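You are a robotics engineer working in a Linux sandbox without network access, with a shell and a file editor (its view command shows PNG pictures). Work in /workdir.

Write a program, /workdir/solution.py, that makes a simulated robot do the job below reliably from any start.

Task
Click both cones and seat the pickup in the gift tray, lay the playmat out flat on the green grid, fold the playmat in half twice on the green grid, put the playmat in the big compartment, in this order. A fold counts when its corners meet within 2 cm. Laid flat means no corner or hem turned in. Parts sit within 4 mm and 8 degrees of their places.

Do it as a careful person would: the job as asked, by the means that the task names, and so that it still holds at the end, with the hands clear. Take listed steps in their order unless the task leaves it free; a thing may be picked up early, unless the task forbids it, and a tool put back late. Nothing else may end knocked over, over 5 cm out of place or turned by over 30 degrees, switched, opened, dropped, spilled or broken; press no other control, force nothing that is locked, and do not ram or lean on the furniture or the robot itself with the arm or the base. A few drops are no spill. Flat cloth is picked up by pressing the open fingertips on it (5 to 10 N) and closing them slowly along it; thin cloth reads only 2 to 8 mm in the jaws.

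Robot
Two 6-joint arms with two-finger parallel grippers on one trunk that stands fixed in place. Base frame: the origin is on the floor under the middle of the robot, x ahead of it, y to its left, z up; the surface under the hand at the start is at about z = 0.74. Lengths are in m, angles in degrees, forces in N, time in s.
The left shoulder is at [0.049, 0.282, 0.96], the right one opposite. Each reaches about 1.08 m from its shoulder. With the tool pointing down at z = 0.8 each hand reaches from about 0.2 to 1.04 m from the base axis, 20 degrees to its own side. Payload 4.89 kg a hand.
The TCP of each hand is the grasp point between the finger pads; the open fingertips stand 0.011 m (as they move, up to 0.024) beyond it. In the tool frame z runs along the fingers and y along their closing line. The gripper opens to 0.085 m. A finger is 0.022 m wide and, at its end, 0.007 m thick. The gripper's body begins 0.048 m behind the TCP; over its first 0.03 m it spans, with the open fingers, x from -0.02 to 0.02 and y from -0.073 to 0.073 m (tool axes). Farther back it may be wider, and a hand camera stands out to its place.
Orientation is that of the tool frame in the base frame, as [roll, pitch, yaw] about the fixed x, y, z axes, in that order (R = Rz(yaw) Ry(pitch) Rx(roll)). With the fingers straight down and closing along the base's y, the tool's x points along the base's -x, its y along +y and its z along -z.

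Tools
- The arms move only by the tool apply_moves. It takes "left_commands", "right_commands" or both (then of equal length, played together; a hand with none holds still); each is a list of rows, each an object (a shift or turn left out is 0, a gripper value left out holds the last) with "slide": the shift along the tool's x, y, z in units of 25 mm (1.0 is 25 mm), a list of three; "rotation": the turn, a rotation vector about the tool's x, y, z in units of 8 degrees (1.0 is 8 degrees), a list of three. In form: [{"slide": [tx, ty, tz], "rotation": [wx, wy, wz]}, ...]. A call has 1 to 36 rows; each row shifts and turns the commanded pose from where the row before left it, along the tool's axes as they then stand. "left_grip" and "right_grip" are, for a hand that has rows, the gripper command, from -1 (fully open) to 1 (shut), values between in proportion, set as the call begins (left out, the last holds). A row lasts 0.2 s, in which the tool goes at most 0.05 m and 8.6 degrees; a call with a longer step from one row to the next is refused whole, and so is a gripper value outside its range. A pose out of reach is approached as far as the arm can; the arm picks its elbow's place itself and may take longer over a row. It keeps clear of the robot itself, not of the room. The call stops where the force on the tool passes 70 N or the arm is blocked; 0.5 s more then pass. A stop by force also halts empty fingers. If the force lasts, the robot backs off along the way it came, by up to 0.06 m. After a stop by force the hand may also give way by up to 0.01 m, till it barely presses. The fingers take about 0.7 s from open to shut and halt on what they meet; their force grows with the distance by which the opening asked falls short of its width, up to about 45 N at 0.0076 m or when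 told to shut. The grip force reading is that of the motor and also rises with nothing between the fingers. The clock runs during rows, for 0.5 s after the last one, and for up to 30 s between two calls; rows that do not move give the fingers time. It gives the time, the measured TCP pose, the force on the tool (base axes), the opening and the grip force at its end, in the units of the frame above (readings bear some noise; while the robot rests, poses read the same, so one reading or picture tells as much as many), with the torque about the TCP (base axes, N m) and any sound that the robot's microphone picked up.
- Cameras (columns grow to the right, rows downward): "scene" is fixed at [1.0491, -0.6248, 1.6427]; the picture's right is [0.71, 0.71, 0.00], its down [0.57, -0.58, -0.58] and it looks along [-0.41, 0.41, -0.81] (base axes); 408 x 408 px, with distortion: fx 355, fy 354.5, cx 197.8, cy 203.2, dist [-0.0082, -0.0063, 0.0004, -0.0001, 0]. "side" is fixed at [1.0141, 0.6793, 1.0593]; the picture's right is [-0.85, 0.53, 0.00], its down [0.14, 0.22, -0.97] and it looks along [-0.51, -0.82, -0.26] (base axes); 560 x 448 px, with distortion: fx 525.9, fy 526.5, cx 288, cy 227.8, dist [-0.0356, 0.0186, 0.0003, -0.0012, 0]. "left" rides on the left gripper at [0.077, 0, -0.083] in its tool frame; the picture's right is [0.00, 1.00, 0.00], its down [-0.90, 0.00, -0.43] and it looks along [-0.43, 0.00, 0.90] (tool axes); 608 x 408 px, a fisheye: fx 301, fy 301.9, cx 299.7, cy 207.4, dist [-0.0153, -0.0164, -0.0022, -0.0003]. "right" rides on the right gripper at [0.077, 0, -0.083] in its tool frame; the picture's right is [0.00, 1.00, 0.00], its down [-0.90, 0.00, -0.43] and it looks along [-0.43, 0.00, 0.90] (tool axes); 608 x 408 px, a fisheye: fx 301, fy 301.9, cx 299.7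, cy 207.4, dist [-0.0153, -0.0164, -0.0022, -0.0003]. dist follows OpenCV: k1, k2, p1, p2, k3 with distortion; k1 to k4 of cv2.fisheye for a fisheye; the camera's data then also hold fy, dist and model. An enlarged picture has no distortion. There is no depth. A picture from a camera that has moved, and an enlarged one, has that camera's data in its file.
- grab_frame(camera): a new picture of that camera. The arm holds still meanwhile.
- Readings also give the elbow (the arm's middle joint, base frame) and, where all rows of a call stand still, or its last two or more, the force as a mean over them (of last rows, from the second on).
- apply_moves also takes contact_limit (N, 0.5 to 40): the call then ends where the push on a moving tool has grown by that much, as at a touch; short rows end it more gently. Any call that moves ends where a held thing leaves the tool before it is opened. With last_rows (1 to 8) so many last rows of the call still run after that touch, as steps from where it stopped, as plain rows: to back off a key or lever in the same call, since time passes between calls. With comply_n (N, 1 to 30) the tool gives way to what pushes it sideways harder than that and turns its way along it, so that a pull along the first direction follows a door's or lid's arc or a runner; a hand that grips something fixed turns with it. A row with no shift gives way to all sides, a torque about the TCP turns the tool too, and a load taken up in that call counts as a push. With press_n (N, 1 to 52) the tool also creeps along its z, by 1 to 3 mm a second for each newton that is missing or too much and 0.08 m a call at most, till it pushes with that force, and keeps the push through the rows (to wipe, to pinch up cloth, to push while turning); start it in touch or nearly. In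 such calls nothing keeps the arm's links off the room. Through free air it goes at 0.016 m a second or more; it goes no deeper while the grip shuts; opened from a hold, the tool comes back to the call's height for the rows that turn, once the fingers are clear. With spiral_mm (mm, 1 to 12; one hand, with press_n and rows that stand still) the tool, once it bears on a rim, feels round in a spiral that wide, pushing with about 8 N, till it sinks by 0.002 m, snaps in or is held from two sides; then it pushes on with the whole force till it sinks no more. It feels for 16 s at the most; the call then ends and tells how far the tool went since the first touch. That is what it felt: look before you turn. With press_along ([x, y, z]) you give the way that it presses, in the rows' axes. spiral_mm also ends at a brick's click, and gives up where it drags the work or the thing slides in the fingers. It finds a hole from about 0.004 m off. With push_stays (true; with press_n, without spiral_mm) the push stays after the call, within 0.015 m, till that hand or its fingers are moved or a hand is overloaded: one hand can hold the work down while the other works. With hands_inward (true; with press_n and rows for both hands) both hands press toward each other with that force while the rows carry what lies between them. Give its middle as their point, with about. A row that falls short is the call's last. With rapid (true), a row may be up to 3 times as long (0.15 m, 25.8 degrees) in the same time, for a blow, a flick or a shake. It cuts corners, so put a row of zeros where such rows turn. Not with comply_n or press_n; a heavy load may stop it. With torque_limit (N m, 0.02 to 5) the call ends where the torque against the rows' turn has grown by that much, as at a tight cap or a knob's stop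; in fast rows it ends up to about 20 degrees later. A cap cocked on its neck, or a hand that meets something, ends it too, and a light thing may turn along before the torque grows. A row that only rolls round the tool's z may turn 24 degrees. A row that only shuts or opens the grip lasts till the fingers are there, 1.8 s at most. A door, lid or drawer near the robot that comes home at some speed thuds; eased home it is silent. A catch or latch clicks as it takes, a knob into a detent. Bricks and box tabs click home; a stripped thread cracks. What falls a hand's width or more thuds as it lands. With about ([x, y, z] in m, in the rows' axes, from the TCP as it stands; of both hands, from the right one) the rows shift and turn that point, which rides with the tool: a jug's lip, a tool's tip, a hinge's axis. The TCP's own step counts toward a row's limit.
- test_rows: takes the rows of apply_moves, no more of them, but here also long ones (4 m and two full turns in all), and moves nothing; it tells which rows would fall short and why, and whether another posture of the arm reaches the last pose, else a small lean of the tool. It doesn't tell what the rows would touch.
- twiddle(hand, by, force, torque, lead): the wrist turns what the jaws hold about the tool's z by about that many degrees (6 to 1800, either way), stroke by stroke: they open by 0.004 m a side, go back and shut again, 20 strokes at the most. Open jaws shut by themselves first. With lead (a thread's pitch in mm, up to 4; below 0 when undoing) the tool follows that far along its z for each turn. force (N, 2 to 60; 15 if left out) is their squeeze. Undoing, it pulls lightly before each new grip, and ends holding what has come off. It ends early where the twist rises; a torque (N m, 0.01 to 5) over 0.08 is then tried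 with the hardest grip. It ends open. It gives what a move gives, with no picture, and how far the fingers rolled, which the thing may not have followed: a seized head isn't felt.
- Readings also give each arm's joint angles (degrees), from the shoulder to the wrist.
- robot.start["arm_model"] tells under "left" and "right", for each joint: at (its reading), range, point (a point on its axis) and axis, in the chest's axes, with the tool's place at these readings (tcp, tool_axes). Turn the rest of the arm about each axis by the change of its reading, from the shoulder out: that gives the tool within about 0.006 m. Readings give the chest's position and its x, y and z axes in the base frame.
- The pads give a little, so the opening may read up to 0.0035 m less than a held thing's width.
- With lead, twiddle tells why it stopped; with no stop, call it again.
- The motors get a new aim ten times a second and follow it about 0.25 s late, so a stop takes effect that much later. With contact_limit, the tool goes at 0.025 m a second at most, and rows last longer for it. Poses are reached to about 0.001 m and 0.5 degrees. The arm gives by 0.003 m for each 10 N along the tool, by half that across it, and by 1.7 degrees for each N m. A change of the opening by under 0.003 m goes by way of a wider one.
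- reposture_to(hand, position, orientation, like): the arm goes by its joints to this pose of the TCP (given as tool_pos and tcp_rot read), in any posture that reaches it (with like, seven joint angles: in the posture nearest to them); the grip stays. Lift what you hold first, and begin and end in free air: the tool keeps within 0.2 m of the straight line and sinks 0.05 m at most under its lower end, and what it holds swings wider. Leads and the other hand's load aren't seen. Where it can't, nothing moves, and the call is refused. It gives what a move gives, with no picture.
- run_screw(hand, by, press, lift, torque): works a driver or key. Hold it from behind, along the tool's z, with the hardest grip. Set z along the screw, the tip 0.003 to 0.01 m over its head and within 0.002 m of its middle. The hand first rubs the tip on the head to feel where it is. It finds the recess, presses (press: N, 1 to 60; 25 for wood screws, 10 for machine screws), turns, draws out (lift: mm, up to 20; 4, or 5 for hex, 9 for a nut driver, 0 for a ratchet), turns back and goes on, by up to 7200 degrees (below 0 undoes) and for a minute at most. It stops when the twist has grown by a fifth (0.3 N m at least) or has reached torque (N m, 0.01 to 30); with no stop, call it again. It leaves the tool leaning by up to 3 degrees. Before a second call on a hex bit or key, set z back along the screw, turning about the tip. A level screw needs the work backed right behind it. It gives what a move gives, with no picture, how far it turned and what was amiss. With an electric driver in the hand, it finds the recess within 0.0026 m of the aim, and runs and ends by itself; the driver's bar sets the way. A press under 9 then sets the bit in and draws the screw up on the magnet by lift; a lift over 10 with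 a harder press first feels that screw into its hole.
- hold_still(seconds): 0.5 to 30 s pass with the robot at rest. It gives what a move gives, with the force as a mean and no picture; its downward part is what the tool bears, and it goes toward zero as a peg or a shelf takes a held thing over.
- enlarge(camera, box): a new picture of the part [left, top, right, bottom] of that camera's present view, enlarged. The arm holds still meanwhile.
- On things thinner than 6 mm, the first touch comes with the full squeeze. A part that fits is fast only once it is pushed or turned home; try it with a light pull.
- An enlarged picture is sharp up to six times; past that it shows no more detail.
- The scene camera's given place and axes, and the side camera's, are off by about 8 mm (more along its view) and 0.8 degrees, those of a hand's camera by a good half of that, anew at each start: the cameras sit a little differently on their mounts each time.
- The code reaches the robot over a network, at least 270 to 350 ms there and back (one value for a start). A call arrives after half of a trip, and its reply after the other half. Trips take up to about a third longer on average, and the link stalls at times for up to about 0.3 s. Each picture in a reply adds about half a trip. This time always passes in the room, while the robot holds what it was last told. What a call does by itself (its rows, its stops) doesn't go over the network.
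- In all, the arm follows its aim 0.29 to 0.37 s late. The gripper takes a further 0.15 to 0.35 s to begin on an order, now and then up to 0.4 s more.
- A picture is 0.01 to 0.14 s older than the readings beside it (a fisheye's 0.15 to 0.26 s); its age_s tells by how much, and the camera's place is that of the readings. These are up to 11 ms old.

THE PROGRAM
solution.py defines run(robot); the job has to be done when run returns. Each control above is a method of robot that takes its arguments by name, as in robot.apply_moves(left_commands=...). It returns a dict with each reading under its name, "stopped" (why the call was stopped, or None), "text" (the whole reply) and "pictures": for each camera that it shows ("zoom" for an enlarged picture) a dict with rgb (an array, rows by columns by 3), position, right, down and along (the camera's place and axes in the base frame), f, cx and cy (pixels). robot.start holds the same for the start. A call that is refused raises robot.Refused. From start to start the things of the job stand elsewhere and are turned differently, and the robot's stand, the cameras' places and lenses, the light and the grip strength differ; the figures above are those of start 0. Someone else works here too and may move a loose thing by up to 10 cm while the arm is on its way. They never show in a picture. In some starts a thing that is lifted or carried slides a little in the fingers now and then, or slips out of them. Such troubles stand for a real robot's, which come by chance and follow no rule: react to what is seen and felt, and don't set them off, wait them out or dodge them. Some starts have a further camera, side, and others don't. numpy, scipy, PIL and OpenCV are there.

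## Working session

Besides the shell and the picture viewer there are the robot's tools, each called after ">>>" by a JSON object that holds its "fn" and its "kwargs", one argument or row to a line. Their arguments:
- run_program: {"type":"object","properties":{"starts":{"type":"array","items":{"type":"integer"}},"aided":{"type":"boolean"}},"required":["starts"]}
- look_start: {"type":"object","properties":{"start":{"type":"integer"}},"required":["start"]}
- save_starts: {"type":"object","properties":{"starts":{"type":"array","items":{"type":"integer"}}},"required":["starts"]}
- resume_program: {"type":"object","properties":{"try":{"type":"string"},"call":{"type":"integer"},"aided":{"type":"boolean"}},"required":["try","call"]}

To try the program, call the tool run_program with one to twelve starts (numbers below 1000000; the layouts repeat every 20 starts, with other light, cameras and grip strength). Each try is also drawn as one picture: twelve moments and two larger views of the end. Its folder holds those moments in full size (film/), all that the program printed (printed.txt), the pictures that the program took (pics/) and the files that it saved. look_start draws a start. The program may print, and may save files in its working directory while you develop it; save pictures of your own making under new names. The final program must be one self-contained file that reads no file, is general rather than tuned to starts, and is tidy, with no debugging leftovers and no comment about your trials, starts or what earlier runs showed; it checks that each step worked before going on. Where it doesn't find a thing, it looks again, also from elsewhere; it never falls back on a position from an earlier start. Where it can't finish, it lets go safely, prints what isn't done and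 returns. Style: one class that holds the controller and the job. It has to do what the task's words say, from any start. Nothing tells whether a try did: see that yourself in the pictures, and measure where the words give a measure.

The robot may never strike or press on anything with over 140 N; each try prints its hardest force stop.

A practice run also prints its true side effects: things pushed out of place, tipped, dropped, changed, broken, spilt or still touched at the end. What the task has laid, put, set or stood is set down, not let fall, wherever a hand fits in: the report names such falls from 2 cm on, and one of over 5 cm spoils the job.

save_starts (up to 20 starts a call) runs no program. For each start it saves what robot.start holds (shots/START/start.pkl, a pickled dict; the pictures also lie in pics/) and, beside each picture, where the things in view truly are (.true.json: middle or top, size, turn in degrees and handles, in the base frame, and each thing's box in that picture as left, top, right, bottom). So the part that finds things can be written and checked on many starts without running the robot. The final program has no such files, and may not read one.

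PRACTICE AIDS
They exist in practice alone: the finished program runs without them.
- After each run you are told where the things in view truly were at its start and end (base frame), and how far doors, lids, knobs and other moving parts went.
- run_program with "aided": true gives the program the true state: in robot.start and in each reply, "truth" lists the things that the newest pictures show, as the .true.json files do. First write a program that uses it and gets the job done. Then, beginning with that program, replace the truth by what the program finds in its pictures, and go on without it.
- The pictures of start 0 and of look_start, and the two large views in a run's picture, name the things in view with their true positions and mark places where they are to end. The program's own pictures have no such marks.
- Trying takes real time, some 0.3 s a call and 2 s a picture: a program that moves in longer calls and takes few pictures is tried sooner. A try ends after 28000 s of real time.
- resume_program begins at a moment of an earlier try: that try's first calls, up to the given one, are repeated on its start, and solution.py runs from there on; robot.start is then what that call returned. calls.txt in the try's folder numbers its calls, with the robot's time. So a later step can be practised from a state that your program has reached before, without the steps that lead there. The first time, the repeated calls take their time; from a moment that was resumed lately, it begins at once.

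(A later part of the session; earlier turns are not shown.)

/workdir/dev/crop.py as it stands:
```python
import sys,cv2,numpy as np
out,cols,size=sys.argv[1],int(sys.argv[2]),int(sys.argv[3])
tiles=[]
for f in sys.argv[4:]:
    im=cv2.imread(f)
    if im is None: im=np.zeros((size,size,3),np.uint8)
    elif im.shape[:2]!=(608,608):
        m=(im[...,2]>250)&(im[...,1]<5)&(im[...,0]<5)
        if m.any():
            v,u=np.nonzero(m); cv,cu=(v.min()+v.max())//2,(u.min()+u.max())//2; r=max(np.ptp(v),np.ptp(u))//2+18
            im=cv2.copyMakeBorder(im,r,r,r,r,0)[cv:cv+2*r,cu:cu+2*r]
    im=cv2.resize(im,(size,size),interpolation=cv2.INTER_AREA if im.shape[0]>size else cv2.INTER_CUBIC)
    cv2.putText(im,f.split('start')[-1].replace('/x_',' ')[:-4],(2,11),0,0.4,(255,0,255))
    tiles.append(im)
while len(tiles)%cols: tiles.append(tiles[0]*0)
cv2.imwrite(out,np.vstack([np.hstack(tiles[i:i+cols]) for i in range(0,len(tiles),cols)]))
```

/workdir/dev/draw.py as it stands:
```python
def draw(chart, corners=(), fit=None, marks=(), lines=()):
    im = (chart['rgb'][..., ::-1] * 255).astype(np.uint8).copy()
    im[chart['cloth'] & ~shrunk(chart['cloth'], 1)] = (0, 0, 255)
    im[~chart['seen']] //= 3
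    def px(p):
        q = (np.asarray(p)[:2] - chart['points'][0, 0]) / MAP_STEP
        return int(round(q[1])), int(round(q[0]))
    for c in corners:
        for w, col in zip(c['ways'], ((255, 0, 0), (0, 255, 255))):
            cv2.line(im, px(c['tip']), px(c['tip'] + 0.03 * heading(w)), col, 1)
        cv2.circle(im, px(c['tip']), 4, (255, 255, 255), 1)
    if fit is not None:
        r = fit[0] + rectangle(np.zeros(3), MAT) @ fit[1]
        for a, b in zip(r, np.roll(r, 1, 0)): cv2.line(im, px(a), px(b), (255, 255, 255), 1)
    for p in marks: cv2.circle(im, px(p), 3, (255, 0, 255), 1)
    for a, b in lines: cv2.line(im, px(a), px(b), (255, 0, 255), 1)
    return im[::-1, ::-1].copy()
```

View /tmp/m.png

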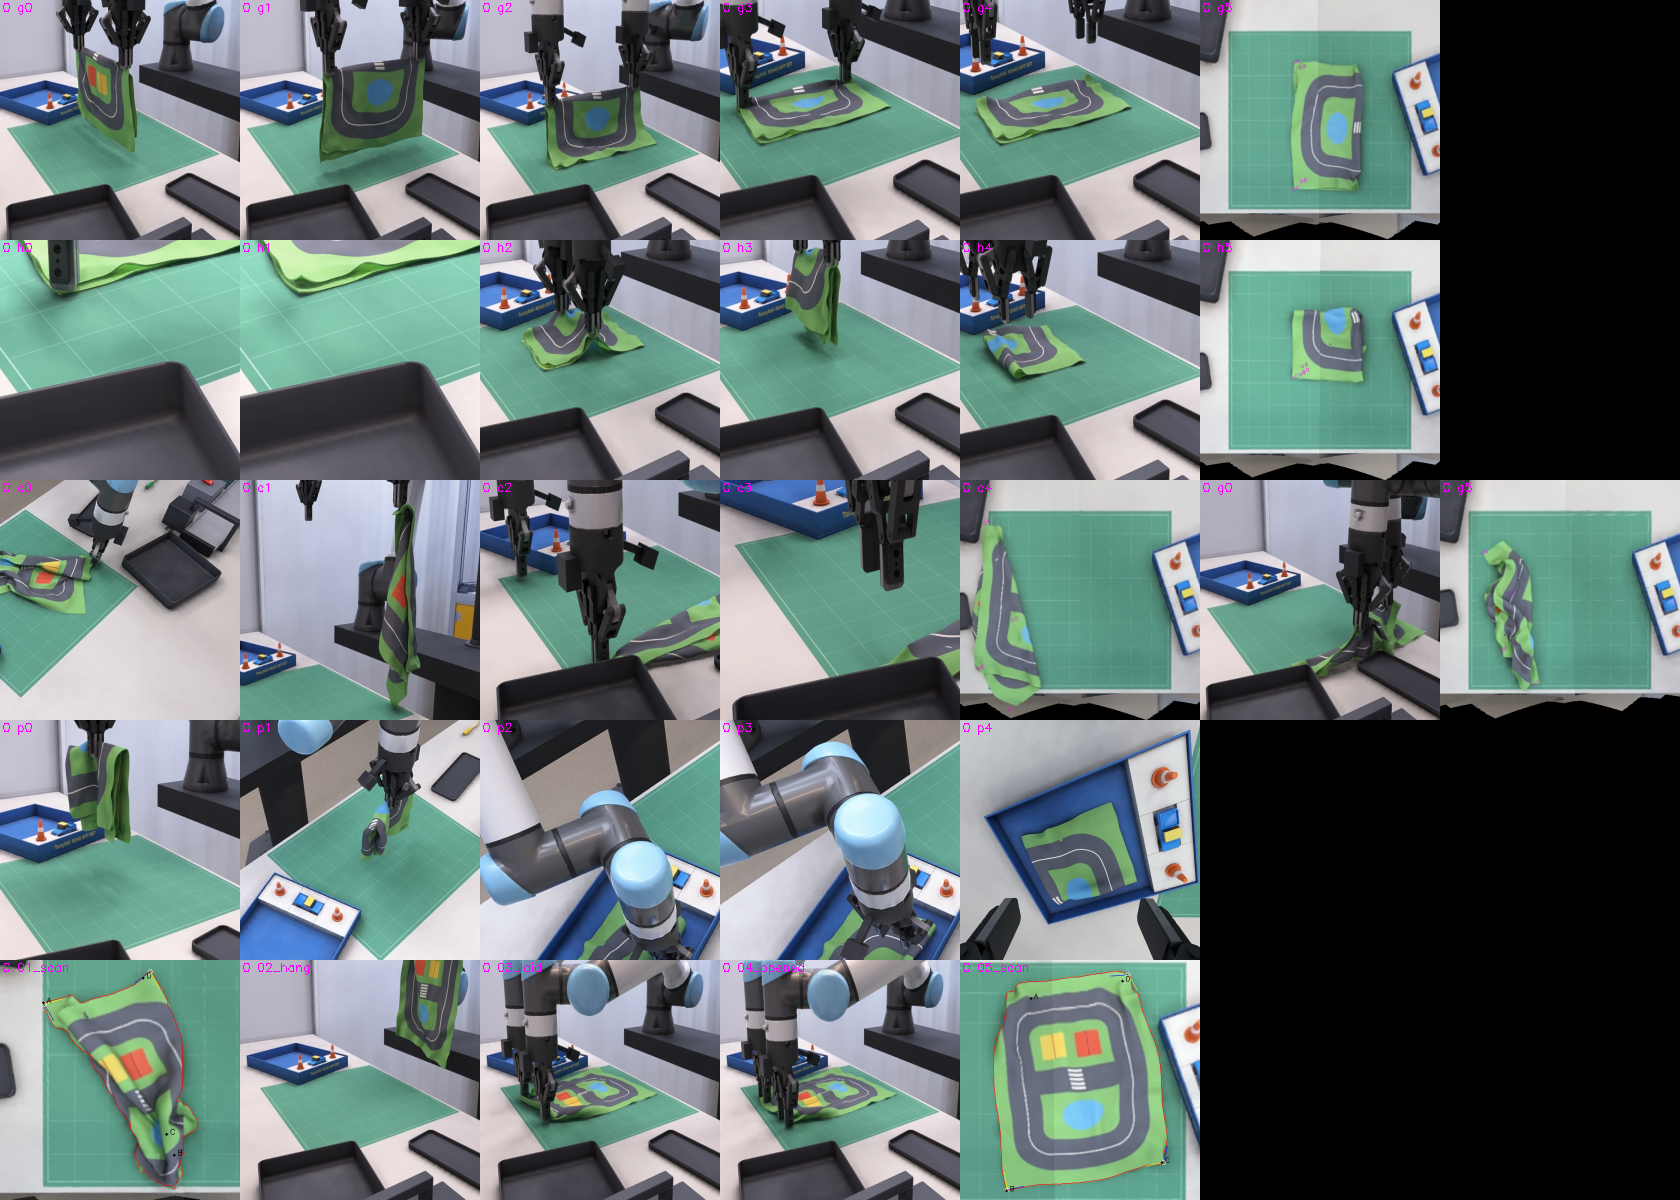

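```bash
cd /workdir; for r in 024 025 026 028; do echo "= $r"; grep "own_corners" runs/${r}_start0/printed.txt | sed "s/'top_z': [0-9.]*,//; s/'own_corners'://" | cut -c1-250; grep "shut\|pressed" runs/${r}_start0/printed.txt | cut -c1-150; done; cat dev/e19.py | cut -c1-180
```

```text
= 024
233.4 call 5 pic 0 f0 {  [[0.633, 0.027, 0.865], [0.455, 0.02, 0.75], [0.461, -0.263, 0.744], [0.623, -0.219, 0.858]], 'lies_open': 0.59}
237.3 call 7 pic 0 f1 {  [[0.468, 0.015, 0.747], [0.446, 0.02, 0.741], [0.458, -0.264, 0.741], [0.473, -0.223, 0.744]], 'lies_open': 0.47}
239.8 call 9 pic 0 f2 {  [[0.492, 0.028, 0.752], [0.449, 0.021, 0.747], [0.457, -0.264, 0.741], [0.474, -0.225, 0.744]], 'lies_open': 0.47}
241.7 call 11 pic 0 f3 {  [[0.492, 0.031, 0.745], [0.449, 0.021, 0.747], [0.457, -0.264, 0.741], [0.474, -0.225, 0.744]], 'lies_open': 0.47}
247.2 call 14 pic 2 f4 {  [[0.492, 0.031, 0.745], [0.449, 0.021, 0.747], [0.457, -0.264, 0.741], [0.474, -0.225, 0.744]], 'lies_open': 0.47}
224.1 pinch pressed left [0.7709, 0.038, 0.7635, -45.4, -0.0, 0.0] F [-1.1, 1.8, 9.7] w 0.0406 gf 0.4 []
224.1 pinch pressed right [0.7704, -0.2175, 0.7638, 89.7999, -0.0997, 0.1003] F [-1.4, -0.8, 10.5] w 0.0404 gf 2.5 []
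230.1 pinch shut left [0.7708, 0.0372, 0.7655, -45.4005, -0.354, -0.0682] F [0.3, -2.1, 6.3] w 0.0024 gf 7.4 []
230.1 pinch shut right [0.7703, -0.2171, 0.7655, 89.7002, -0.101, -0.1995] F [-1.6, 0.9, 7.6] w 0.0022 gf 44.7 []
= 025
232.4 call 5 pic 0 g0 {  [[0.596, 0.057, 0.761], [0.584, 0.041, 0.785], [0.599, -0.237, 0.762], [0.603, -0.228, 0.769]], 'lies_open': 0.07}
236.8 call 7 pic 0 g1 {  [[0.729, 0.035, 0.76], [0.718, 0.053, 0.784], [0.438, 0.049, 0.761], [0.443, 0.045, 0.77]], 'lies_open': 0.08}
240.1 call 9 pic 0 g2 {  [[0.733, 0.018, 0.742], [0.719, 0.014, 0.752], [0.443, 0.039, 0.741], [0.453, 0.003, 0.748]], 'lies_open': 0.29}
243.4 call 11 pic 0 g3 {  [[0.734, -0.025, 0.744], [0.722, -0.042, 0.752], [0.436, -0.028, 0.741], [0.455, -0.047, 0.743]], 'lies_open': 0.48}
247.1 call 14 pic 0 g4 {  [[0.734, -0.025, 0.744], [0.722, -0.041, 0.752], [0.438, -0.024, 0.741], [0.456, -0.043, 0.744]], 'lies_open': 0.5}
250.8 call 17 pic 2 g5 {  [[0.734, -0.025, 0.744], [0.722, -0.041, 0.752], [0.438, -0.024, 0.741], [0.456, -0.043, 0.744]], 'lies_open': 0.5}
223.9 pinch pressed left [0.6088, 0.033, 0.7629, 89.7, -0.2, 0.001] F [-2.1, 1.4, 11.5] w 0.0458 gf 1.8 []
223.9 pinch pressed right [0.6081, -0.2218, 0.7632, 89.8002, -0.2003, -0.0993] F [-0.6, -2.2, 10.1] w 0.0456 gf 1.6 []
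229.9 pinch shut left [0.6084, 0.0329, 0.7663, 89.6998, -0.099, 0.2005] F [-1.3, 0.1, 6.1] w 0.004 gf 16.3 []
229.9 pinch shut right [0.6077, -0.2212, 0.7714, 89.7997, 0.0986, -0.4003] F [0.3, 2.3, 7.2] w 0.003 gf 44.7 []
= 026
261.1 call 4 pic 0 h0 {  [[0.734, -0.025, 0.743], [0.732, -0.031, 0.744], [0.438, -0.024, 0.741], [0.456, -0.043, 0.744]], 'lies_open': 0.5}
265.6 call 7 pic 0 h1 {  [[0.735, -0.026, 0.744], [0.729, -0.034, 0.751], [0.438, -0.024, 0.741], [0.456, -0.043, 0.744]], 'lies_open': 0.5}
281.2 call 12 pic 0 h2 {  [[0.697, -0.036, 0.744], [0.686, -0.042, 0.751], [0.466, -0.022, 0.741], [0.48, -0.045, 0.744]], 'lies_open': 0.4}
283.8 call 14 pic 0 h3 {  [[0.6, -0.035, 0.766], [0.606, -0.043, 0.781], [0.586, -0.024, 0.763], [0.584, -0.045, 0.769]], 'lies_open': 0.09}
292.3 call 18 pic 0 h4 {  [[0.566, -0.04, 0.741], [0.585, -0.045, 0.741], [0.558, -0.02, 0.741], [0.573, -0.049, 0.747]], 'lies_open': 0.28}
296.6 call 21 pic 2 h5 {  [[0.566, -0.04, 0.741], [0.585, -0.045, 0.741], [0.558, -0.02, 0.741], [0.573, -0.049, 0.747]], 'lies_open': 0.28}
264.2 pressed left [0.729, -0.03, 0.7657, -44.8003, -0.2823, -0.1424] F [-5.4, 1.7, 25.0] w 0.0 gf 32.3 []
273.1 pinch pressed left [0.5879, -0.0358, 0.7631, -89.9003, 0.3002, -0.0995] F [0.7, 2.1, 10.3] w 0.0506 gf 1.9 []
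273.1 pinch pressed right [0.5909, -0.1748, 0.7626, 89.9999, -0.1, 0.1] F [-0.2, 1.0, 8.4] w 0.0506 gf 1.3 []
279.1 pinch shut left [0.5885, -0.0365, 0.7666, -90.0013, 0.5, -0.3] F [0.9, 0.1, 9.9] w 0.0042 gf 45.4 []
279.1 pinch shut right [0.5912, -0.174, 0.7658, 90.0, -0.2, 0.0] F [-0.3, 1.8, 8.8] w 0.0042 gf 7.2 []
= 028
313.4 call 6 pic 0 p0 {  [[0.628, -0.035, 0.827], [0.633, -0.039, 0.846], [0.592, -0.029, 0.822], [0.598, -0.057, 0.832]], 'lies_open': 0.09}
313.4 call 7 pic 0 p1 {  [[0.629, -0.035, 0.827], [0.633, -0.039, 0.846], [0.594, -0.028, 0.822], [0.599, -0.057, 0.832]], 'lies_open': 0.09}
322.4 call 10 pic 0 p2 {  [[0.57, -0.431, 0.745], [0.594, -0.43, 0.745], [0.556, -0.439, 0.745], [0.586, -0.458, 0.751]], 'lies_open': 0.25}
326.2 call 13 pic 0 p3 {  [[0.571, -0.431, 0.745], [0.594, -0.43, 0.745], [0.557, -0.439, 0.745], [0.586, -0.458, 0.751]], 'lies_open': 0.27}
307.8 pinch pressed right [0.7021, -0.1082, 0.7629, 90.2, -0.0028, 0.8] F [-1.3, -2.0, 12.2] w 0.0509 gf 3.4 []
310.0 pinch shut right [0.7034, -0.1069, 0.7672, 90.3003, 0.0984, 0.3005] F [1.3, 0.9, 10.9] w 0.0031 gf 44.8 []
def run(robot):
    j = resumed(_Spy(robot), 0)
    x, y = j.grid[:2]
    A = np.array([0.783, 0.058]); D = np.array([0.785, -0.228])
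    pinch2(j, {'left': (*(A + 0.019 * heading(-135)), -45), 'right': (*(D + [-0.016, 0.008]), 90)}, 0.04)
    L = j.aim['left'].copy(); R = j.aim['right'].copy()
    Le = pose((0.441 + 0.024, 0.052 - 0.024), TABLE + 0.033, -135); Re = pose((0.432 + 0.033, -0.24 + 0.014), TABLE + 0.033, 90)
    def arc(a, b):
        out = []
        for t in np.linspace(0, 1, 9)[1:]:
            p = a + (b - a) * (1 - math.cos(math.pi * t)) / 2
            p[2] += 0.125 * math.sin(math.pi * t)
            out.append(p)
        return out
    l, r = arc(L, Le), arc(R, Re)
    j.move({'left': l[:4], 'right': r[:4]}, speed=0.12)
    snap(j, 'f0', 'side', [100, 100, 400, 400])
    j.move({'left': l[4:], 'right': r[4:]}, speed=0.12)
    snap(j, 'f1', 'side', [250, 190, 400, 340])
    j.rest(HANDS, grip=0.05)
    snap(j, 'f2', 'side', [250, 190, 400, 340])
    j.move({h: [j.raised(h, 0.08)] for h in HANDS})
    snap(j, 'f3', 'side', [250, 190, 400, 340])
    top(j, 'f4')
```

```bash
cd /workdir; python3 dev/crop.py /tmp/m.png 6 300 runs/038_start*/x_02_hang.png runs/038_start*/x_03_*.png; grep -h "STATE" runs/038_start20/log.txt; for s in 20 22 23 24 26 27 28 29 33 36 38 39; do echo "= $s"; awk '/spread plan/{n++} n==1' runs/038_start$s/log.txt | grep "pinched\|stretched\|own_corners\|plan" | sed "s/'top_z.*//; s/'own_corners'://; s/array//g; s/np.float64//g; s/ F \[[^]]*\]//" | grep -v "stretched.*right\|_free"| cut -c1-170; done
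```

```text
STATE rigid call 71 clock 127.0 wall 220
STATE scan0 call 91 clock 176.5 wall 412
STATE scan1 call 110 clock 224.8 wall 647
STATE fold1 call 131 clock 271.4 wall 976
STATE fold2 call 152 clock 324.7 wall 1344
= 20
176.5 spread plan 0.06 23 0 (False, -0.011, (128.87984593236425)) {-1: ([ 0.711, -0.124]), 1: ([0.648, 0.024])}
196.9 pinched left [0.6476, 0.029, 0.7728, -72.7, -11.5526, -3.5982] w 0.0023 gf 24.3 []
196.9 pinched right [0.7137, -0.1276, 0.7731, -55.9105, 9.9932, 6.6442] w 0.0024 gf 22.0 []
205.0 stretched 0.123 left [0.3718, 0.0072, 1.1464, -89.9098, -5.6003, 0.1905] w 0.0023 gf 24.1 ["stopped in row 2 (left hand): the force on the tool changed by as much a
205.0 call 100 pic 34 02_hang {
224.8 call 110 pic 36 scan {
224.8 fold plan 179.99999999999997 (-0.01, 0, (0.6439443182552225))
241.4 pinched left [0.4273, -0.0155, 0.7714, 90.7997, -0.3014, 0.0958] w 0.0023 gf 29.0 []
241.4 pinched right [0.4313, -0.2555, 0.7732, 90.8998, 0.2015, -0.0968] w 0.0025 gf 26.1 []
246.5 call 118 pic 36 05_hang {
251.1 call 121 pic 38 apex {
271.4 call 131 pic 40 fold1 {
271.4 fold plan 180.0 (-0.01, 8, (90.3858567139917))
294.4 pinched left [0.5504, 0.0313, 0.7745, -180.214, 0.2286, 7.9992] w 0.0025 gf 29.6 []
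294.4 pinched right [0.4245, 0.0318, 0.7745, -0.5072, -0.1719, -8.1988] w 0.004 gf 28.7 []
300.6 call 139 pic 40 09_hang {
304.8 call 142 pic 42 apex {
324.7 call 152 pic 44 fold2 {
343.6 pinched right [0.4451, -0.1796, 0.7754, 90.7, 0.0012, -0.1] w 0.0048 gf 28.4 []
350.4 call 161 pic 44 13_carried {
366.9 call 169 pic 44 15_stowed {
385.0 call 177 pic 45 end {
= 22
177.6 spread plan 0.23 21 0 (False, -0.011, (38.02196909387402)) {-1: ([ 0.722, -0.112]), 1: ([0.67 , 0.021])}
198.3 pinched left [0.6694, 0.0209, 0.7721, 3.0, 0.1997, 0.0105] w 0.0027 gf 35.4 []
198.3 pinched right [0.721, -0.1127, 0.7721, 35.6, -0.0, -0.0] w 0.0024 gf 37.0 []
206.4 stretched 0.105 left [0.3705, -0.0092, 1.1479, 0.0934, -7.4998, -0.1125] w 0.0027 gf 34.2 ["stopped in row 2 (left hand): the force on the tool changed by as much a
206.4 call 97 pic 34 02_hang {
225.3 call 107 pic 36 scan {
= 23
183.7 spread plan 1.04 22 0 (False, -0.011, (196.71214500687816)) {-1: ([0.791, 0.011]), 1: ([0.749, 0.123])}
205.0 pinched left [0.7477, 0.1267, 0.7739, -72.7679, -11.5649, -3.8964] w 0.0025 gf 29.9 []
205.0 pinched right [0.7934, 0.0072, 0.7737, 124.2216, 10.0598, 7.0803] w 0.0039 gf 25.2 []
212.5 stretched 0.090 left [0.4694, 0.0739, 1.1453, -89.9929, -8.1, -0.1003] w 0.0025 gf 29.9 ["stopped in row 2 (left hand): the force on the tool changed by as much as 
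212.5 call 108 pic 37 02_hang {
231.1 call 118 pic 39 scan {
= 24
184.3 spread plan 0.52 24 0 (False, -0.011, (42.096132415765425)) {-1: ([0.713, 0.002]), 1: ([0.647, 0.147])}
204.1 pinched left [0.6467, 0.1465, 0.7722, 3.5998, 0.0872, 0.2059] w 0.0023 gf 38.7 []
204.1 pinched right [0.7144, 0.0018, 0.7714, 39.1005, -0.3589, -0.034] w 0.0023 gf 34.2 []
212.3 call 108 pic 37 02_hang {
230.4 call 118 pic 39 scan {
230.4 fold plan 179.99999999999994 (-0.01, 0, (0.9877270065516086))
250.4 pinched left [0.4274, 0.0964, 0.7724, 89.0, -0.0052, -0.3] w 0.0021 gf 32.3 []
250.4 pinched right [0.4233, -0.1434, 0.7724, 88.8002, -0.1042, -0.1979] w 0.0024 gf 34.3 []
255.3 call 126 pic 39 05_hang {
259.7 call 129 pic 41 apex {
278.9 call 139 pic 43 fold1 {
278.9 fold plan 180.0 (-0.01, 16, (86.77224654520671))
295.0 pinched left [0.5534, 0.113, 0.7743, -176.6717, -1.1291, 16.0616] w 0.0032 gf 31.8 []
295.0 pinched right [0.4328, 0.1069, 0.7749, 2.9141, 0.9107, -15.9744] w 0.005 gf 26.5 []
301.2 call 147 pic 43 09_hang {
305.2 call 150 pic 45 apex {
325.1 call 160 pic 47 fold2 {
343.8 pinched right [0.4572, -0.0929, 0.7748, 98.6002, -0.1828, -0.1288] w 0.0044 gf 38.8 []
351.1 call 169 pic 47 13_carried {
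365.1 call 177 pic 47 15_stowed {
370.3 call 179 pic 48 end {
= 26
163.9 spread plan 0.21 -250 -180 (False, -0.011, (32.3031911555326)) {-1: ([0.718, 0.068]), 1: ([ 0.521, -0.018])}
182.1 pinched left [0.7187, 0.0664, 0.7726, 17.7997, -0.0271, 0.4114] w 0.0032 gf 12.1 []
182.1 pinched right [0.5217, -0.0194, 0.7725, -14.6, -0.0, 0.0] w 0.0031 gf 21.2 []
190.9 call 97 pic 34 02_hang {
209.6 call 107 pic 36 scan {
226.3 call 115 pic 38 scan {
226.3 fold plan 180.0 (-0.01, 0, (86.21213209758116))
245.8 pinched left [0.4827, -0.2193, 0.771, -3.4998, 0.0876, -0.2057] w 0.0027 gf 24.5 []
245.8 pinched right [0.7162, -0.2356, 0.7712, -3.8003, 0.4057, 0.0733] w 0.0022 gf 28.9 []
252.5 call 123 pic 38 06_hang {
256.9 call 126 pic 40 apex {
275.9 call 136 pic 42 fold1 {
275.9 fold plan -180.0 (-0.01, 8, (83.84372655206073))
297.9 pinched left [0.4618, -0.1495, 0.7751, -6.272, -0.479, -7.9956] w 0.0037 gf 29.1 []
297.9 pinched right [0.5974, -0.1651, 0.7753, 174.0724, 1.2112, 7.8168] w 0.0032 gf 28.3 []
304.0 call 144 pic 42 10_hang {
308.0 call 147 pic 44 apex {
326.5 call 157 pic 46 fold2 {
345.4 pinched right [0.4795, -0.0213, 0.7753, 89.3, 0.0012, 0.1] w 0.0097 gf 28.6 []
352.4 call 166 pic 46 14_carried {
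366.1 call 174 pic 46 16_stowed {
384.7 call 182 pic 47 end {
= 27
171.1 spread plan 1.12 13 0 (False, -0.011, (38.39428905344798)) {-1: ([ 0.748, -0.172]), 1: ([ 0.723, -0.044])}
187.1 pinched left [0.7235, -0.0441, 0.7727, 4.2996, 0.4911, 0.1372] w 0.0026 gf 32.9 []
187.1 pinched right [0.7471, -0.171, 0.7735, 33.7007, -0.4437, -0.0556] w 0.0027 gf 33.8 []
195.3 stretched 0.105 left [0.4201, -0.0598, 1.147, 0.0115, -6.6, 0.1991] w 0.0026 gf 32.5 ["stopped in row 2 (left hand): the force on the tool changed by as much as was
195.3 call 99 pic 34 02_hang {
215.2 call 109 pic 36 scan {
= 28
189.6 spread plan 1.05 25 0 (False, -0.011, (127.92941953278765)) {-1: ([ 0.711, -0.106]), 1: ([0.654, 0.021])}
208.3 pinched left [0.6537, 0.0242, 0.7722, -77.6107, -11.937, -2.5214] w 0.0043 gf 3.8 []
208.3 pinched right [0.7143, -0.1084, 0.7739, -50.121, 9.3352, 7.5428] w 0.0027 gf 25.1 []
217.2 stretched 0.133 left [0.37, 0.0166, 1.1466, -89.9133, -3.8006, 0.3937] w 0.0007 gf 24.9 ["stopped in row 3 (left hand): the force on the tool changed by as much as 
217.2 call 112 pic 37 02_hang {
234.9 call 119 pic 39 scan {
= 29
187.9 spread plan 1.75 16 0 (False, -0.011, (47.459672491587895)) {-1: ([ 0.656, -0.059]), 1: ([0.625, 0.066])}
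204.0 pinched left [0.6261, 0.0639, 0.7727, 6.0997, 0.3871, 0.1419] w 0.0082 gf 20.0 []
204.0 pinched right [0.6554, -0.0574, 0.7737, 41.6, -0.5235, -0.4647] w 0.0027 gf 20.1 []
211.8 stretched 0.090 left [0.3188, 0.0256, 1.1483, 0.0073, -8.3, 0.0993] w 0.0027 gf 20.3 ["stopped in row 2 (left hand): the force on the tool changed by as much as was
211.8 call 102 pic 36 02_hang {
231.8 call 112 pic 38 scan {
249.9 call 120 pic 40 scan {
268.9 call 128 pic 42 scan {
= 33
192.4 spread plan 1.24 25 0 (False, -0.011, (125.08381734146442)) {-1: ([ 0.693, -0.12 ]), 1: ([0.638, 0.003])}
212.7 pinched left [0.6359, 0.007, 0.7735, -77.2417, -11.6933, -2.2435] w 0.0025 gf 39.6 []
212.7 pinched right [0.6942, -0.1228, 0.7725, -47.7424, 9.2206, 7.8453] w 0.0021 gf 38.8 []
221.4 stretched 0.125 left [0.3712, -0.041, 1.1465, -90.0126, -4.8, 0.3004] w 0.0025 gf 38.2 ["stopped in row 3 (left hand): the force on the tool changed by as much as w
221.4 call 111 pic 38 02_hang {
240.8 call 121 pic 40 scan {
= 36
173.9 spread plan 1.15 19 0 (True, -0.011, (49.34945319425475)) {-1: ([ 0.76 , -0.002]), 1: ([0.722, 0.113])}
191.5 pinched left [0.7215, 0.1129, 0.773, -2.3, 0.004, 0.0999] w 0.0037 gf 20.8 []
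207.6 pinched right [0.7603, -0.0018, 0.7719, 47.5007, 0.4177, 0.1598] w 0.0032 gf 17.9 []
215.5 call 105 pic 33 02_hang {
234.7 call 115 pic 35 scan {
= 38
187.0 spread plan 0.51 21 0 (False, -0.011, (140.95889077470358)) {-1: ([ 0.657, -0.115]), 1: ([0.602, 0.029])}
201.9 pinched left [0.6013, 0.0343, 0.772, -88.9, -11.6978, -0.2246] w 0.0021 gf 41.0 []
201.9 pinched right [0.6601, -0.1173, 0.774, -52.5, 9.2029, 7.0616] w 0.0022 gf 36.2 []
210.5 stretched 0.126 left [0.3185, 0.0094, 1.1469, -89.7956, -4.9996, -0.1176] w 0.0021 gf 40.8 ["stopped in row 2 (left hand): the force on the tool changed by as much 
210.5 call 105 pic 37 02_hang {
230.3 call 115 pic 39 scan {
= 39
225.5 spread plan 0.69 18 0 (False, -0.011, (56.76402157757198)) {-1: ([ 0.802, -0.123]), 1: ([0.765, 0.007])}
245.9 pinched left [0.7647, 0.0072, 0.7711, 9.0992, -0.2488, -0.3437] w 0.0024 gf 20.6 []
245.9 pinched right [0.8014, -0.122, 0.7742, 47.5, -0.2027, -0.2212] w 0.0028 gf 17.3 []
253.7 stretched 0.097 left [0.4708, -0.0189, 1.1468, 0.2138, -7.9007, 0.1712] w 0.0024 gf 20.6 ["stopped in row 2 (left hand): the force on the tool changed by as much as
253.7 call 129 pic 43 02_hang {
272.0 call 139 pic 45 scan {
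290.3 call 147 pic 47 scan {
290.3 fold plan 180.0 (-0.01, 0, (2.4454860203856015))
311.9 pinched left [0.5524, -0.0417, 0.7723, 87.6998, -0.1958, 0.1079] w 0.0023 gf 20.9 []
311.9 pinched right [0.5425, -0.2794, 0.7721, 87.5, 0.4995, -0.0218] w 0.0025 gf 20.9 []
316.8 call 155 pic 47 06_hang {
321.2 call 158 pic 49 apex {
340.2 call 168 pic 51 fold1 {
340.2 fold plan 180.00000000000003 (-0.01, 8, (90.58407467352242))
362.5 pinched left [0.6544, 0.0407, 0.7741, -180.6927, 0.0023, 8.4006] w 0.0023 gf 20.7 []
362.5 pinched right [0.5295, 0.0405, 0.7739, -0.8212, -0.4141, -8.0949] w 0.0058 gf 20.3 []
368.6 call 176 pic 51 10_hang {
372.8 call 179 pic 53 apex {
393.6 call 189 pic 55 fold2 {
412.1 pinched right [0.5372, -0.1388, 0.7743, 89.5, 0.5, -0.0044] w 0.0081 gf 16.7 []
418.4 call 198 pic 55 14_carried {
432.8 call 206 pic 55 16_stowed {
437.4 call 208 pic 56 end {
```

View /tmp/m.png

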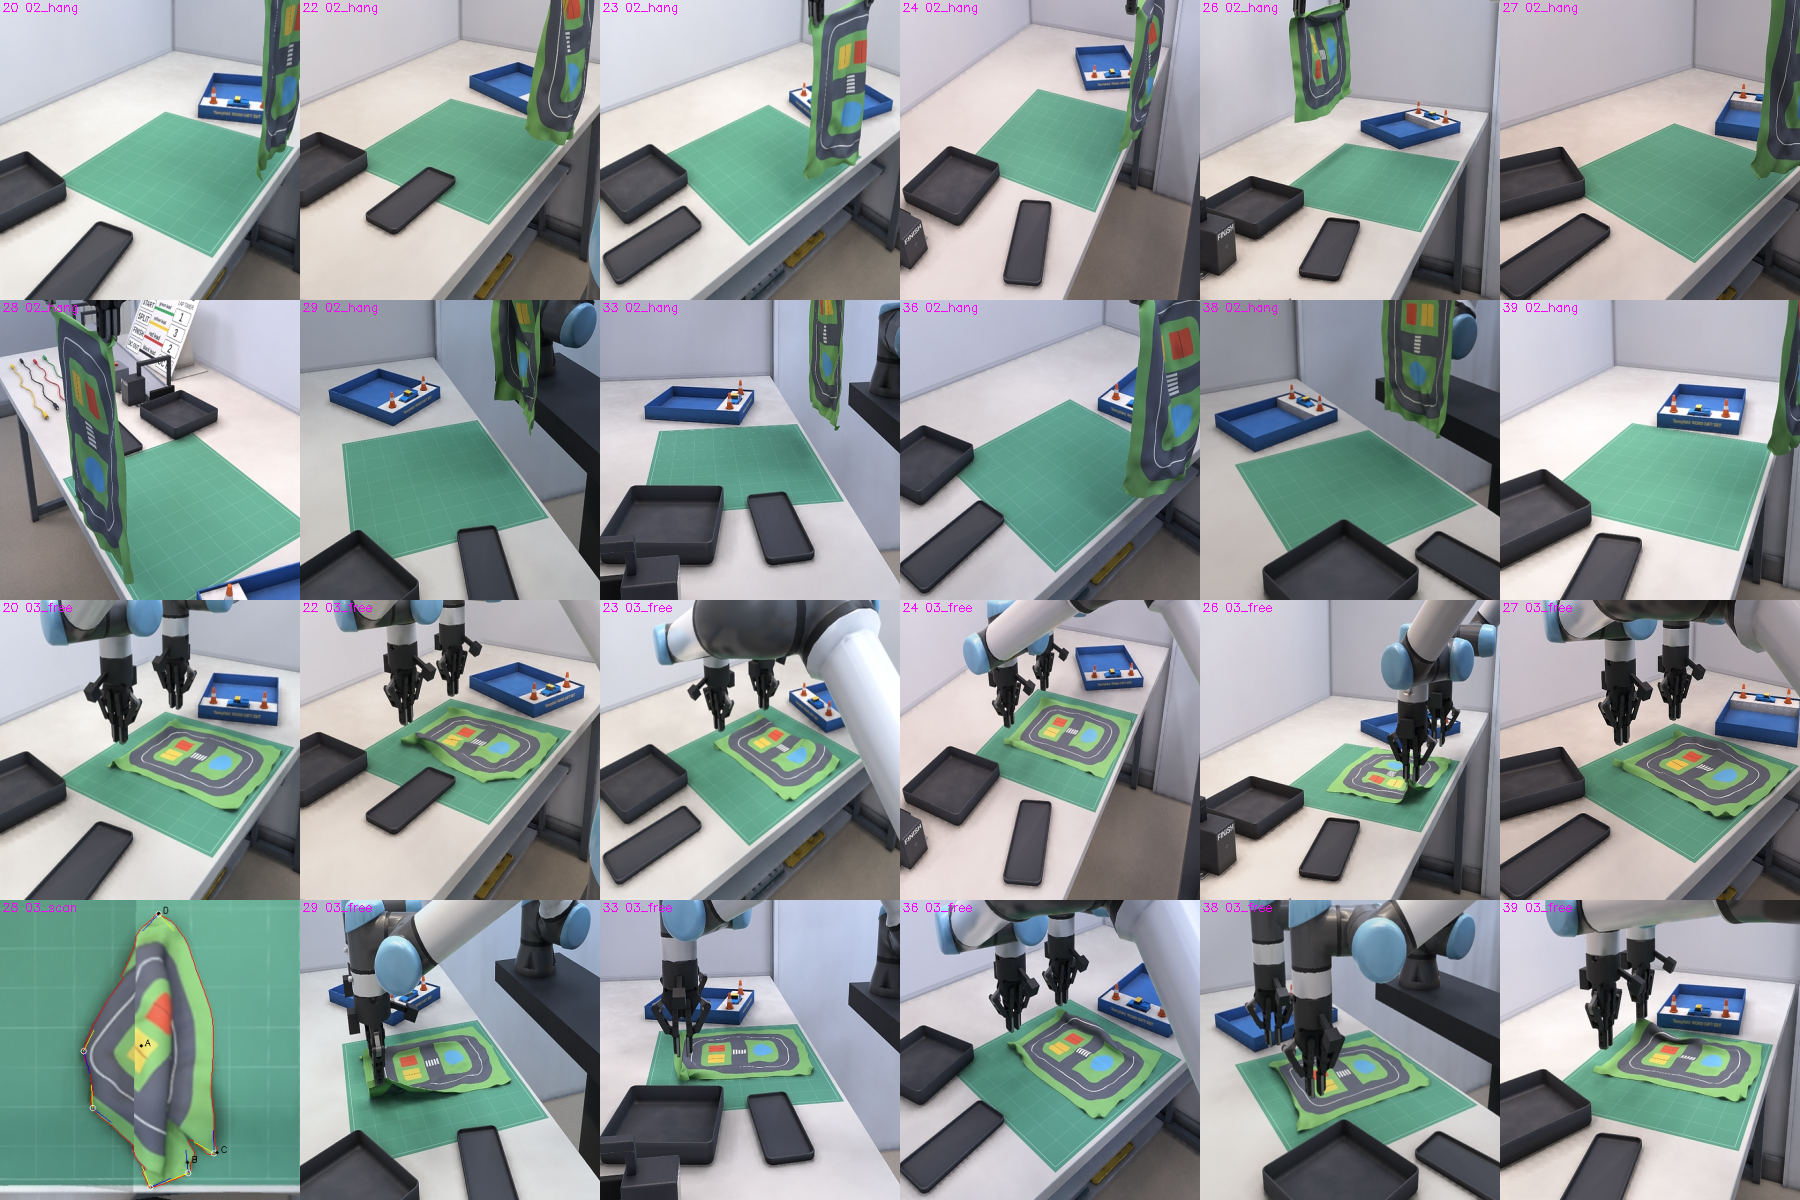

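```bash
cd /workdir; for s in 28 38 29; do echo "= $s"; grep -B4 "GIVE UP None" runs/038_start$s/log.txt | sed "s/'top_z.*//; s/'own_corners'://; s/array//g; s/np.float64//g" | cut -c1-260; done; ls runs/038_start28 | head -20 | tr '\n' ' '; grep -n "" runs/038_start28/calls.txt | sed -n '139,146p' | cut -c1-300;  grep -n "" runs/038_start38/calls.txt | sed -n '120,126p' | cut -c1-300; cat dev/off.py dev/t19.py
```

```text
= 28
STATE scan2 call 138 clock 281.9 wall 1098
281.9 flatness [ 0.615 -0.1   87.955] [0.365 0.292] 0.95 [0.065 0.033 0.051 0.05 ] -0.001 -0.034
281.9 spread plan 0.47 -93 -180 (False, -0.011, (14.030729466001759)) {-1: ([ 0.513, -0.254]), 1: ([ 0.728, -0.26 ])}
286.7 pinch blocked None
286.7 GIVE UP None [0.0441, 0.0445]
--
STATE scan3 call 144 clock 292.6 wall 1118
292.6 flatness [ 0.616 -0.1   88.766] [0.368 0.29 ] 0.951 [0.064 0.033 0.05  0.05 ] -0.001 -0.034
292.6 spread plan 0.53 -93 -180 (False, -0.011, (11.07471629791354)) {-1: ([ 0.512, -0.253]), 1: ([ 0.727, -0.261])}
297.6 pinch blocked None
297.6 GIVE UP None [0.045, 0.044]
= 38
253.7 stretched 0.123 left [0.7286, 0.0045, 1.1489, 89.8105, -1.004, -1.1966] F [-0.4, -1.4, 0.6] w 0.0022 gf 40.7 ["stopped in row 1 (left hand): the force on the tool changed by as much as was asked; the commanded pose now lies on the row's line, as far alon
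253.7 stretched 0.123 right [0.7318, -0.2468, 1.1475, 90.1, 0.2, 0.0003] F [0.6, 2.3, -0.1] w 0.0026 gf 39.6 ["stopped in row 1 (left hand): the force on the tool changed by as much as was asked; the commanded pose now lies on the row's line, as far along as t
253.7 call 124 pic 39 05_hang {
     gaps {'AB': 315, 'AC': 431, 'AD': 281, 'BC': 285, 'BD': 393, 'CD': 287}
259.3 GIVE UP None [0.0022, 0.0026]
--
386.2 stretched 0.121 left [0.7286, 0.0025, 1.1465, 90.2079, -0.6953, -1.3025] F [0.9, -1.3, 0.4] w 0.0022 gf 12.9 ["stopped in row 1 (right hand): the force on the tool changed by as much as was asked; the commanded pose now lies on the row's line, as far alo
386.2 stretched 0.121 right [0.7291, -0.2434, 1.1482, 89.6999, 0.0995, -0.1005] F [-0.3, 1.1, -0.6] w 0.002 gf 40.8 ["stopped in row 1 (right hand): the force on the tool changed by as much as was asked; the commanded pose now lies on the row's line, as far al
386.2 call 178 pic 45 13_hang {
     gaps {'AB': 311, 'AC': 427, 'AD': 280, 'BC': 279, 'BD': 383, 'CD': 279}
391.9 GIVE UP None [0.0022, 0.002]
= 29
268.9 flatness [ 0.593 -0.11  -1.412] [0.372 0.296] 0.969 [0.062 0.034 0.058 0.056] 0.021 0.022
268.9 spread plan 0.01 -182 -180 (False, -0.011, (2.610507201166058)) {-1: ([0.439, 0.017]), 1: ([ 0.427, -0.228])}
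284.8 pinched left [0.4387, 0.0155, 0.7728, -2.6, -0.0045, -0.0999] F [-0.1, 0.1, -0.8] w 0.0012 gf 13.3 []
284.8 pinched right [0.4266, -0.2302, 0.7725, 0.4998, -0.0983, -0.2009] F [0.5, 0.8, 1.3] w 0.0024 gf 19.1 []
284.8 GIVE UP None [0.0012, 0.0024]
calls.txt film film.png log.txt p001.pkl p002.pkl p003.pkl p004.pkl p005.pkl p006.pkl p007.pkl p008.pkl p009.pkl p010.pkl p011.pkl p012.pkl p013.pkl p014.pkl p015.pkl p016.pkl 139:139 286.7 s apply_moves
140:140 287.8 s apply_moves
141:141 289.3 s apply_moves
142:142 292.6 s apply_moves
143:143 292.9 s grab_frame
144:144 293.4 s grab_frame
145:145 297.6 s apply_moves
146:146 298.7 s apply_moves
120:120 245.7 s apply_moves
121:121 247.1 s apply_moves
122:122 251.7 s apply_moves
123:123 253.7 s apply_moves
124:124 254.0 s enlarge
125:125 259.3 s apply_moves
126:126 262.4 s apply_moves
import sys,json,pickle,time,glob
sys.path.insert(0,'dev'); from mont import mont
exec(''.join(open(f).read() for f in sorted(glob.glob('src/[a-y]_*.py'))))
np.set_printoptions(suppress=True, linewidth=200)
GiftSetPacker.log=lambda s,*a: print(*a)
GiftSetPacker.say=lambda s,*a: None
def load(run,n):
    d=pickle.load(open(f'runs/{run}/p{n:03d}.pkl','rb'))
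    j=GiftSetPacker.__new__(GiftSetPacker); vars(j).update(d['state']); j.reading=d['reading']
    return j,j.develop(d['hand'],d['raw'])
def bgr(p): return (p['rgb'][...,::-1]*255).astype(np.uint8).copy()
def edge(im,m,c): im[m&~shrunk(m,1)]=c
exec(open('dev/off.py').read()); exec(open('dev/draw.py').read())
V = dict(lean=40, lead=0.026, depth=0.02, inset=0.024, yaw=90, slack=0.024, rounds=7, border=0.046, inset1=0.024, inset2=0.022, inset3=0.1, depth3=0.02)
import re
ims=[]
for s in (20,22,23,24,26,27,28,29,33,36,38):
    for m in list(re.finditer(r'pic (\d+) scan', open(f'runs/034_start{s}/log.txt').read()))[:2]:
        n=int(m.group(1)); j,a=load(f'034_start{s}',n-1); j,b=load(f'034_start{s}',n)
        ch=j.chart([a,b]); print('==',s,n)
        bl=j.blunt_corners(ch); print('blunt',None if bl is None else len(bl))
        marks=[]
        for kind in ('side','edge'):
            V.update(dict(yaw=0,depth=0.014,inset=0.021,lead=0.014,slack=0.04) if kind=='side' else dict(yaw=90,depth=0.02,inset=0.024,lead=0.026,slack=0.024))
            t=time.time(); plan=j.plan_spread(ch); print(kind, round(time.time()-t,1), plan and plan['grips'])
            if plan: marks+=[p[:2] for p in plan['goals'].values()]
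        if bl is not None:
            x,y=j.grid[:2]; along=j.box_of(ch)[0][2]
            finals = [(way, np.array([x - 0.06, y + shift])) for way in (180, 0, 90, -90) for shift in (-0.02, 0.02, -0.06)]
            t=time.time(); plan=j.plan_fold(ch,(along,along+180),MAT[0],finals,0.024); print('fold',round(time.time()-t,1),plan and plan['grips'])
        cv2.imwrite(f'/tmp/start{s}_{n}.png',draw(ch,j.mat_corners(ch),None,marks))
```

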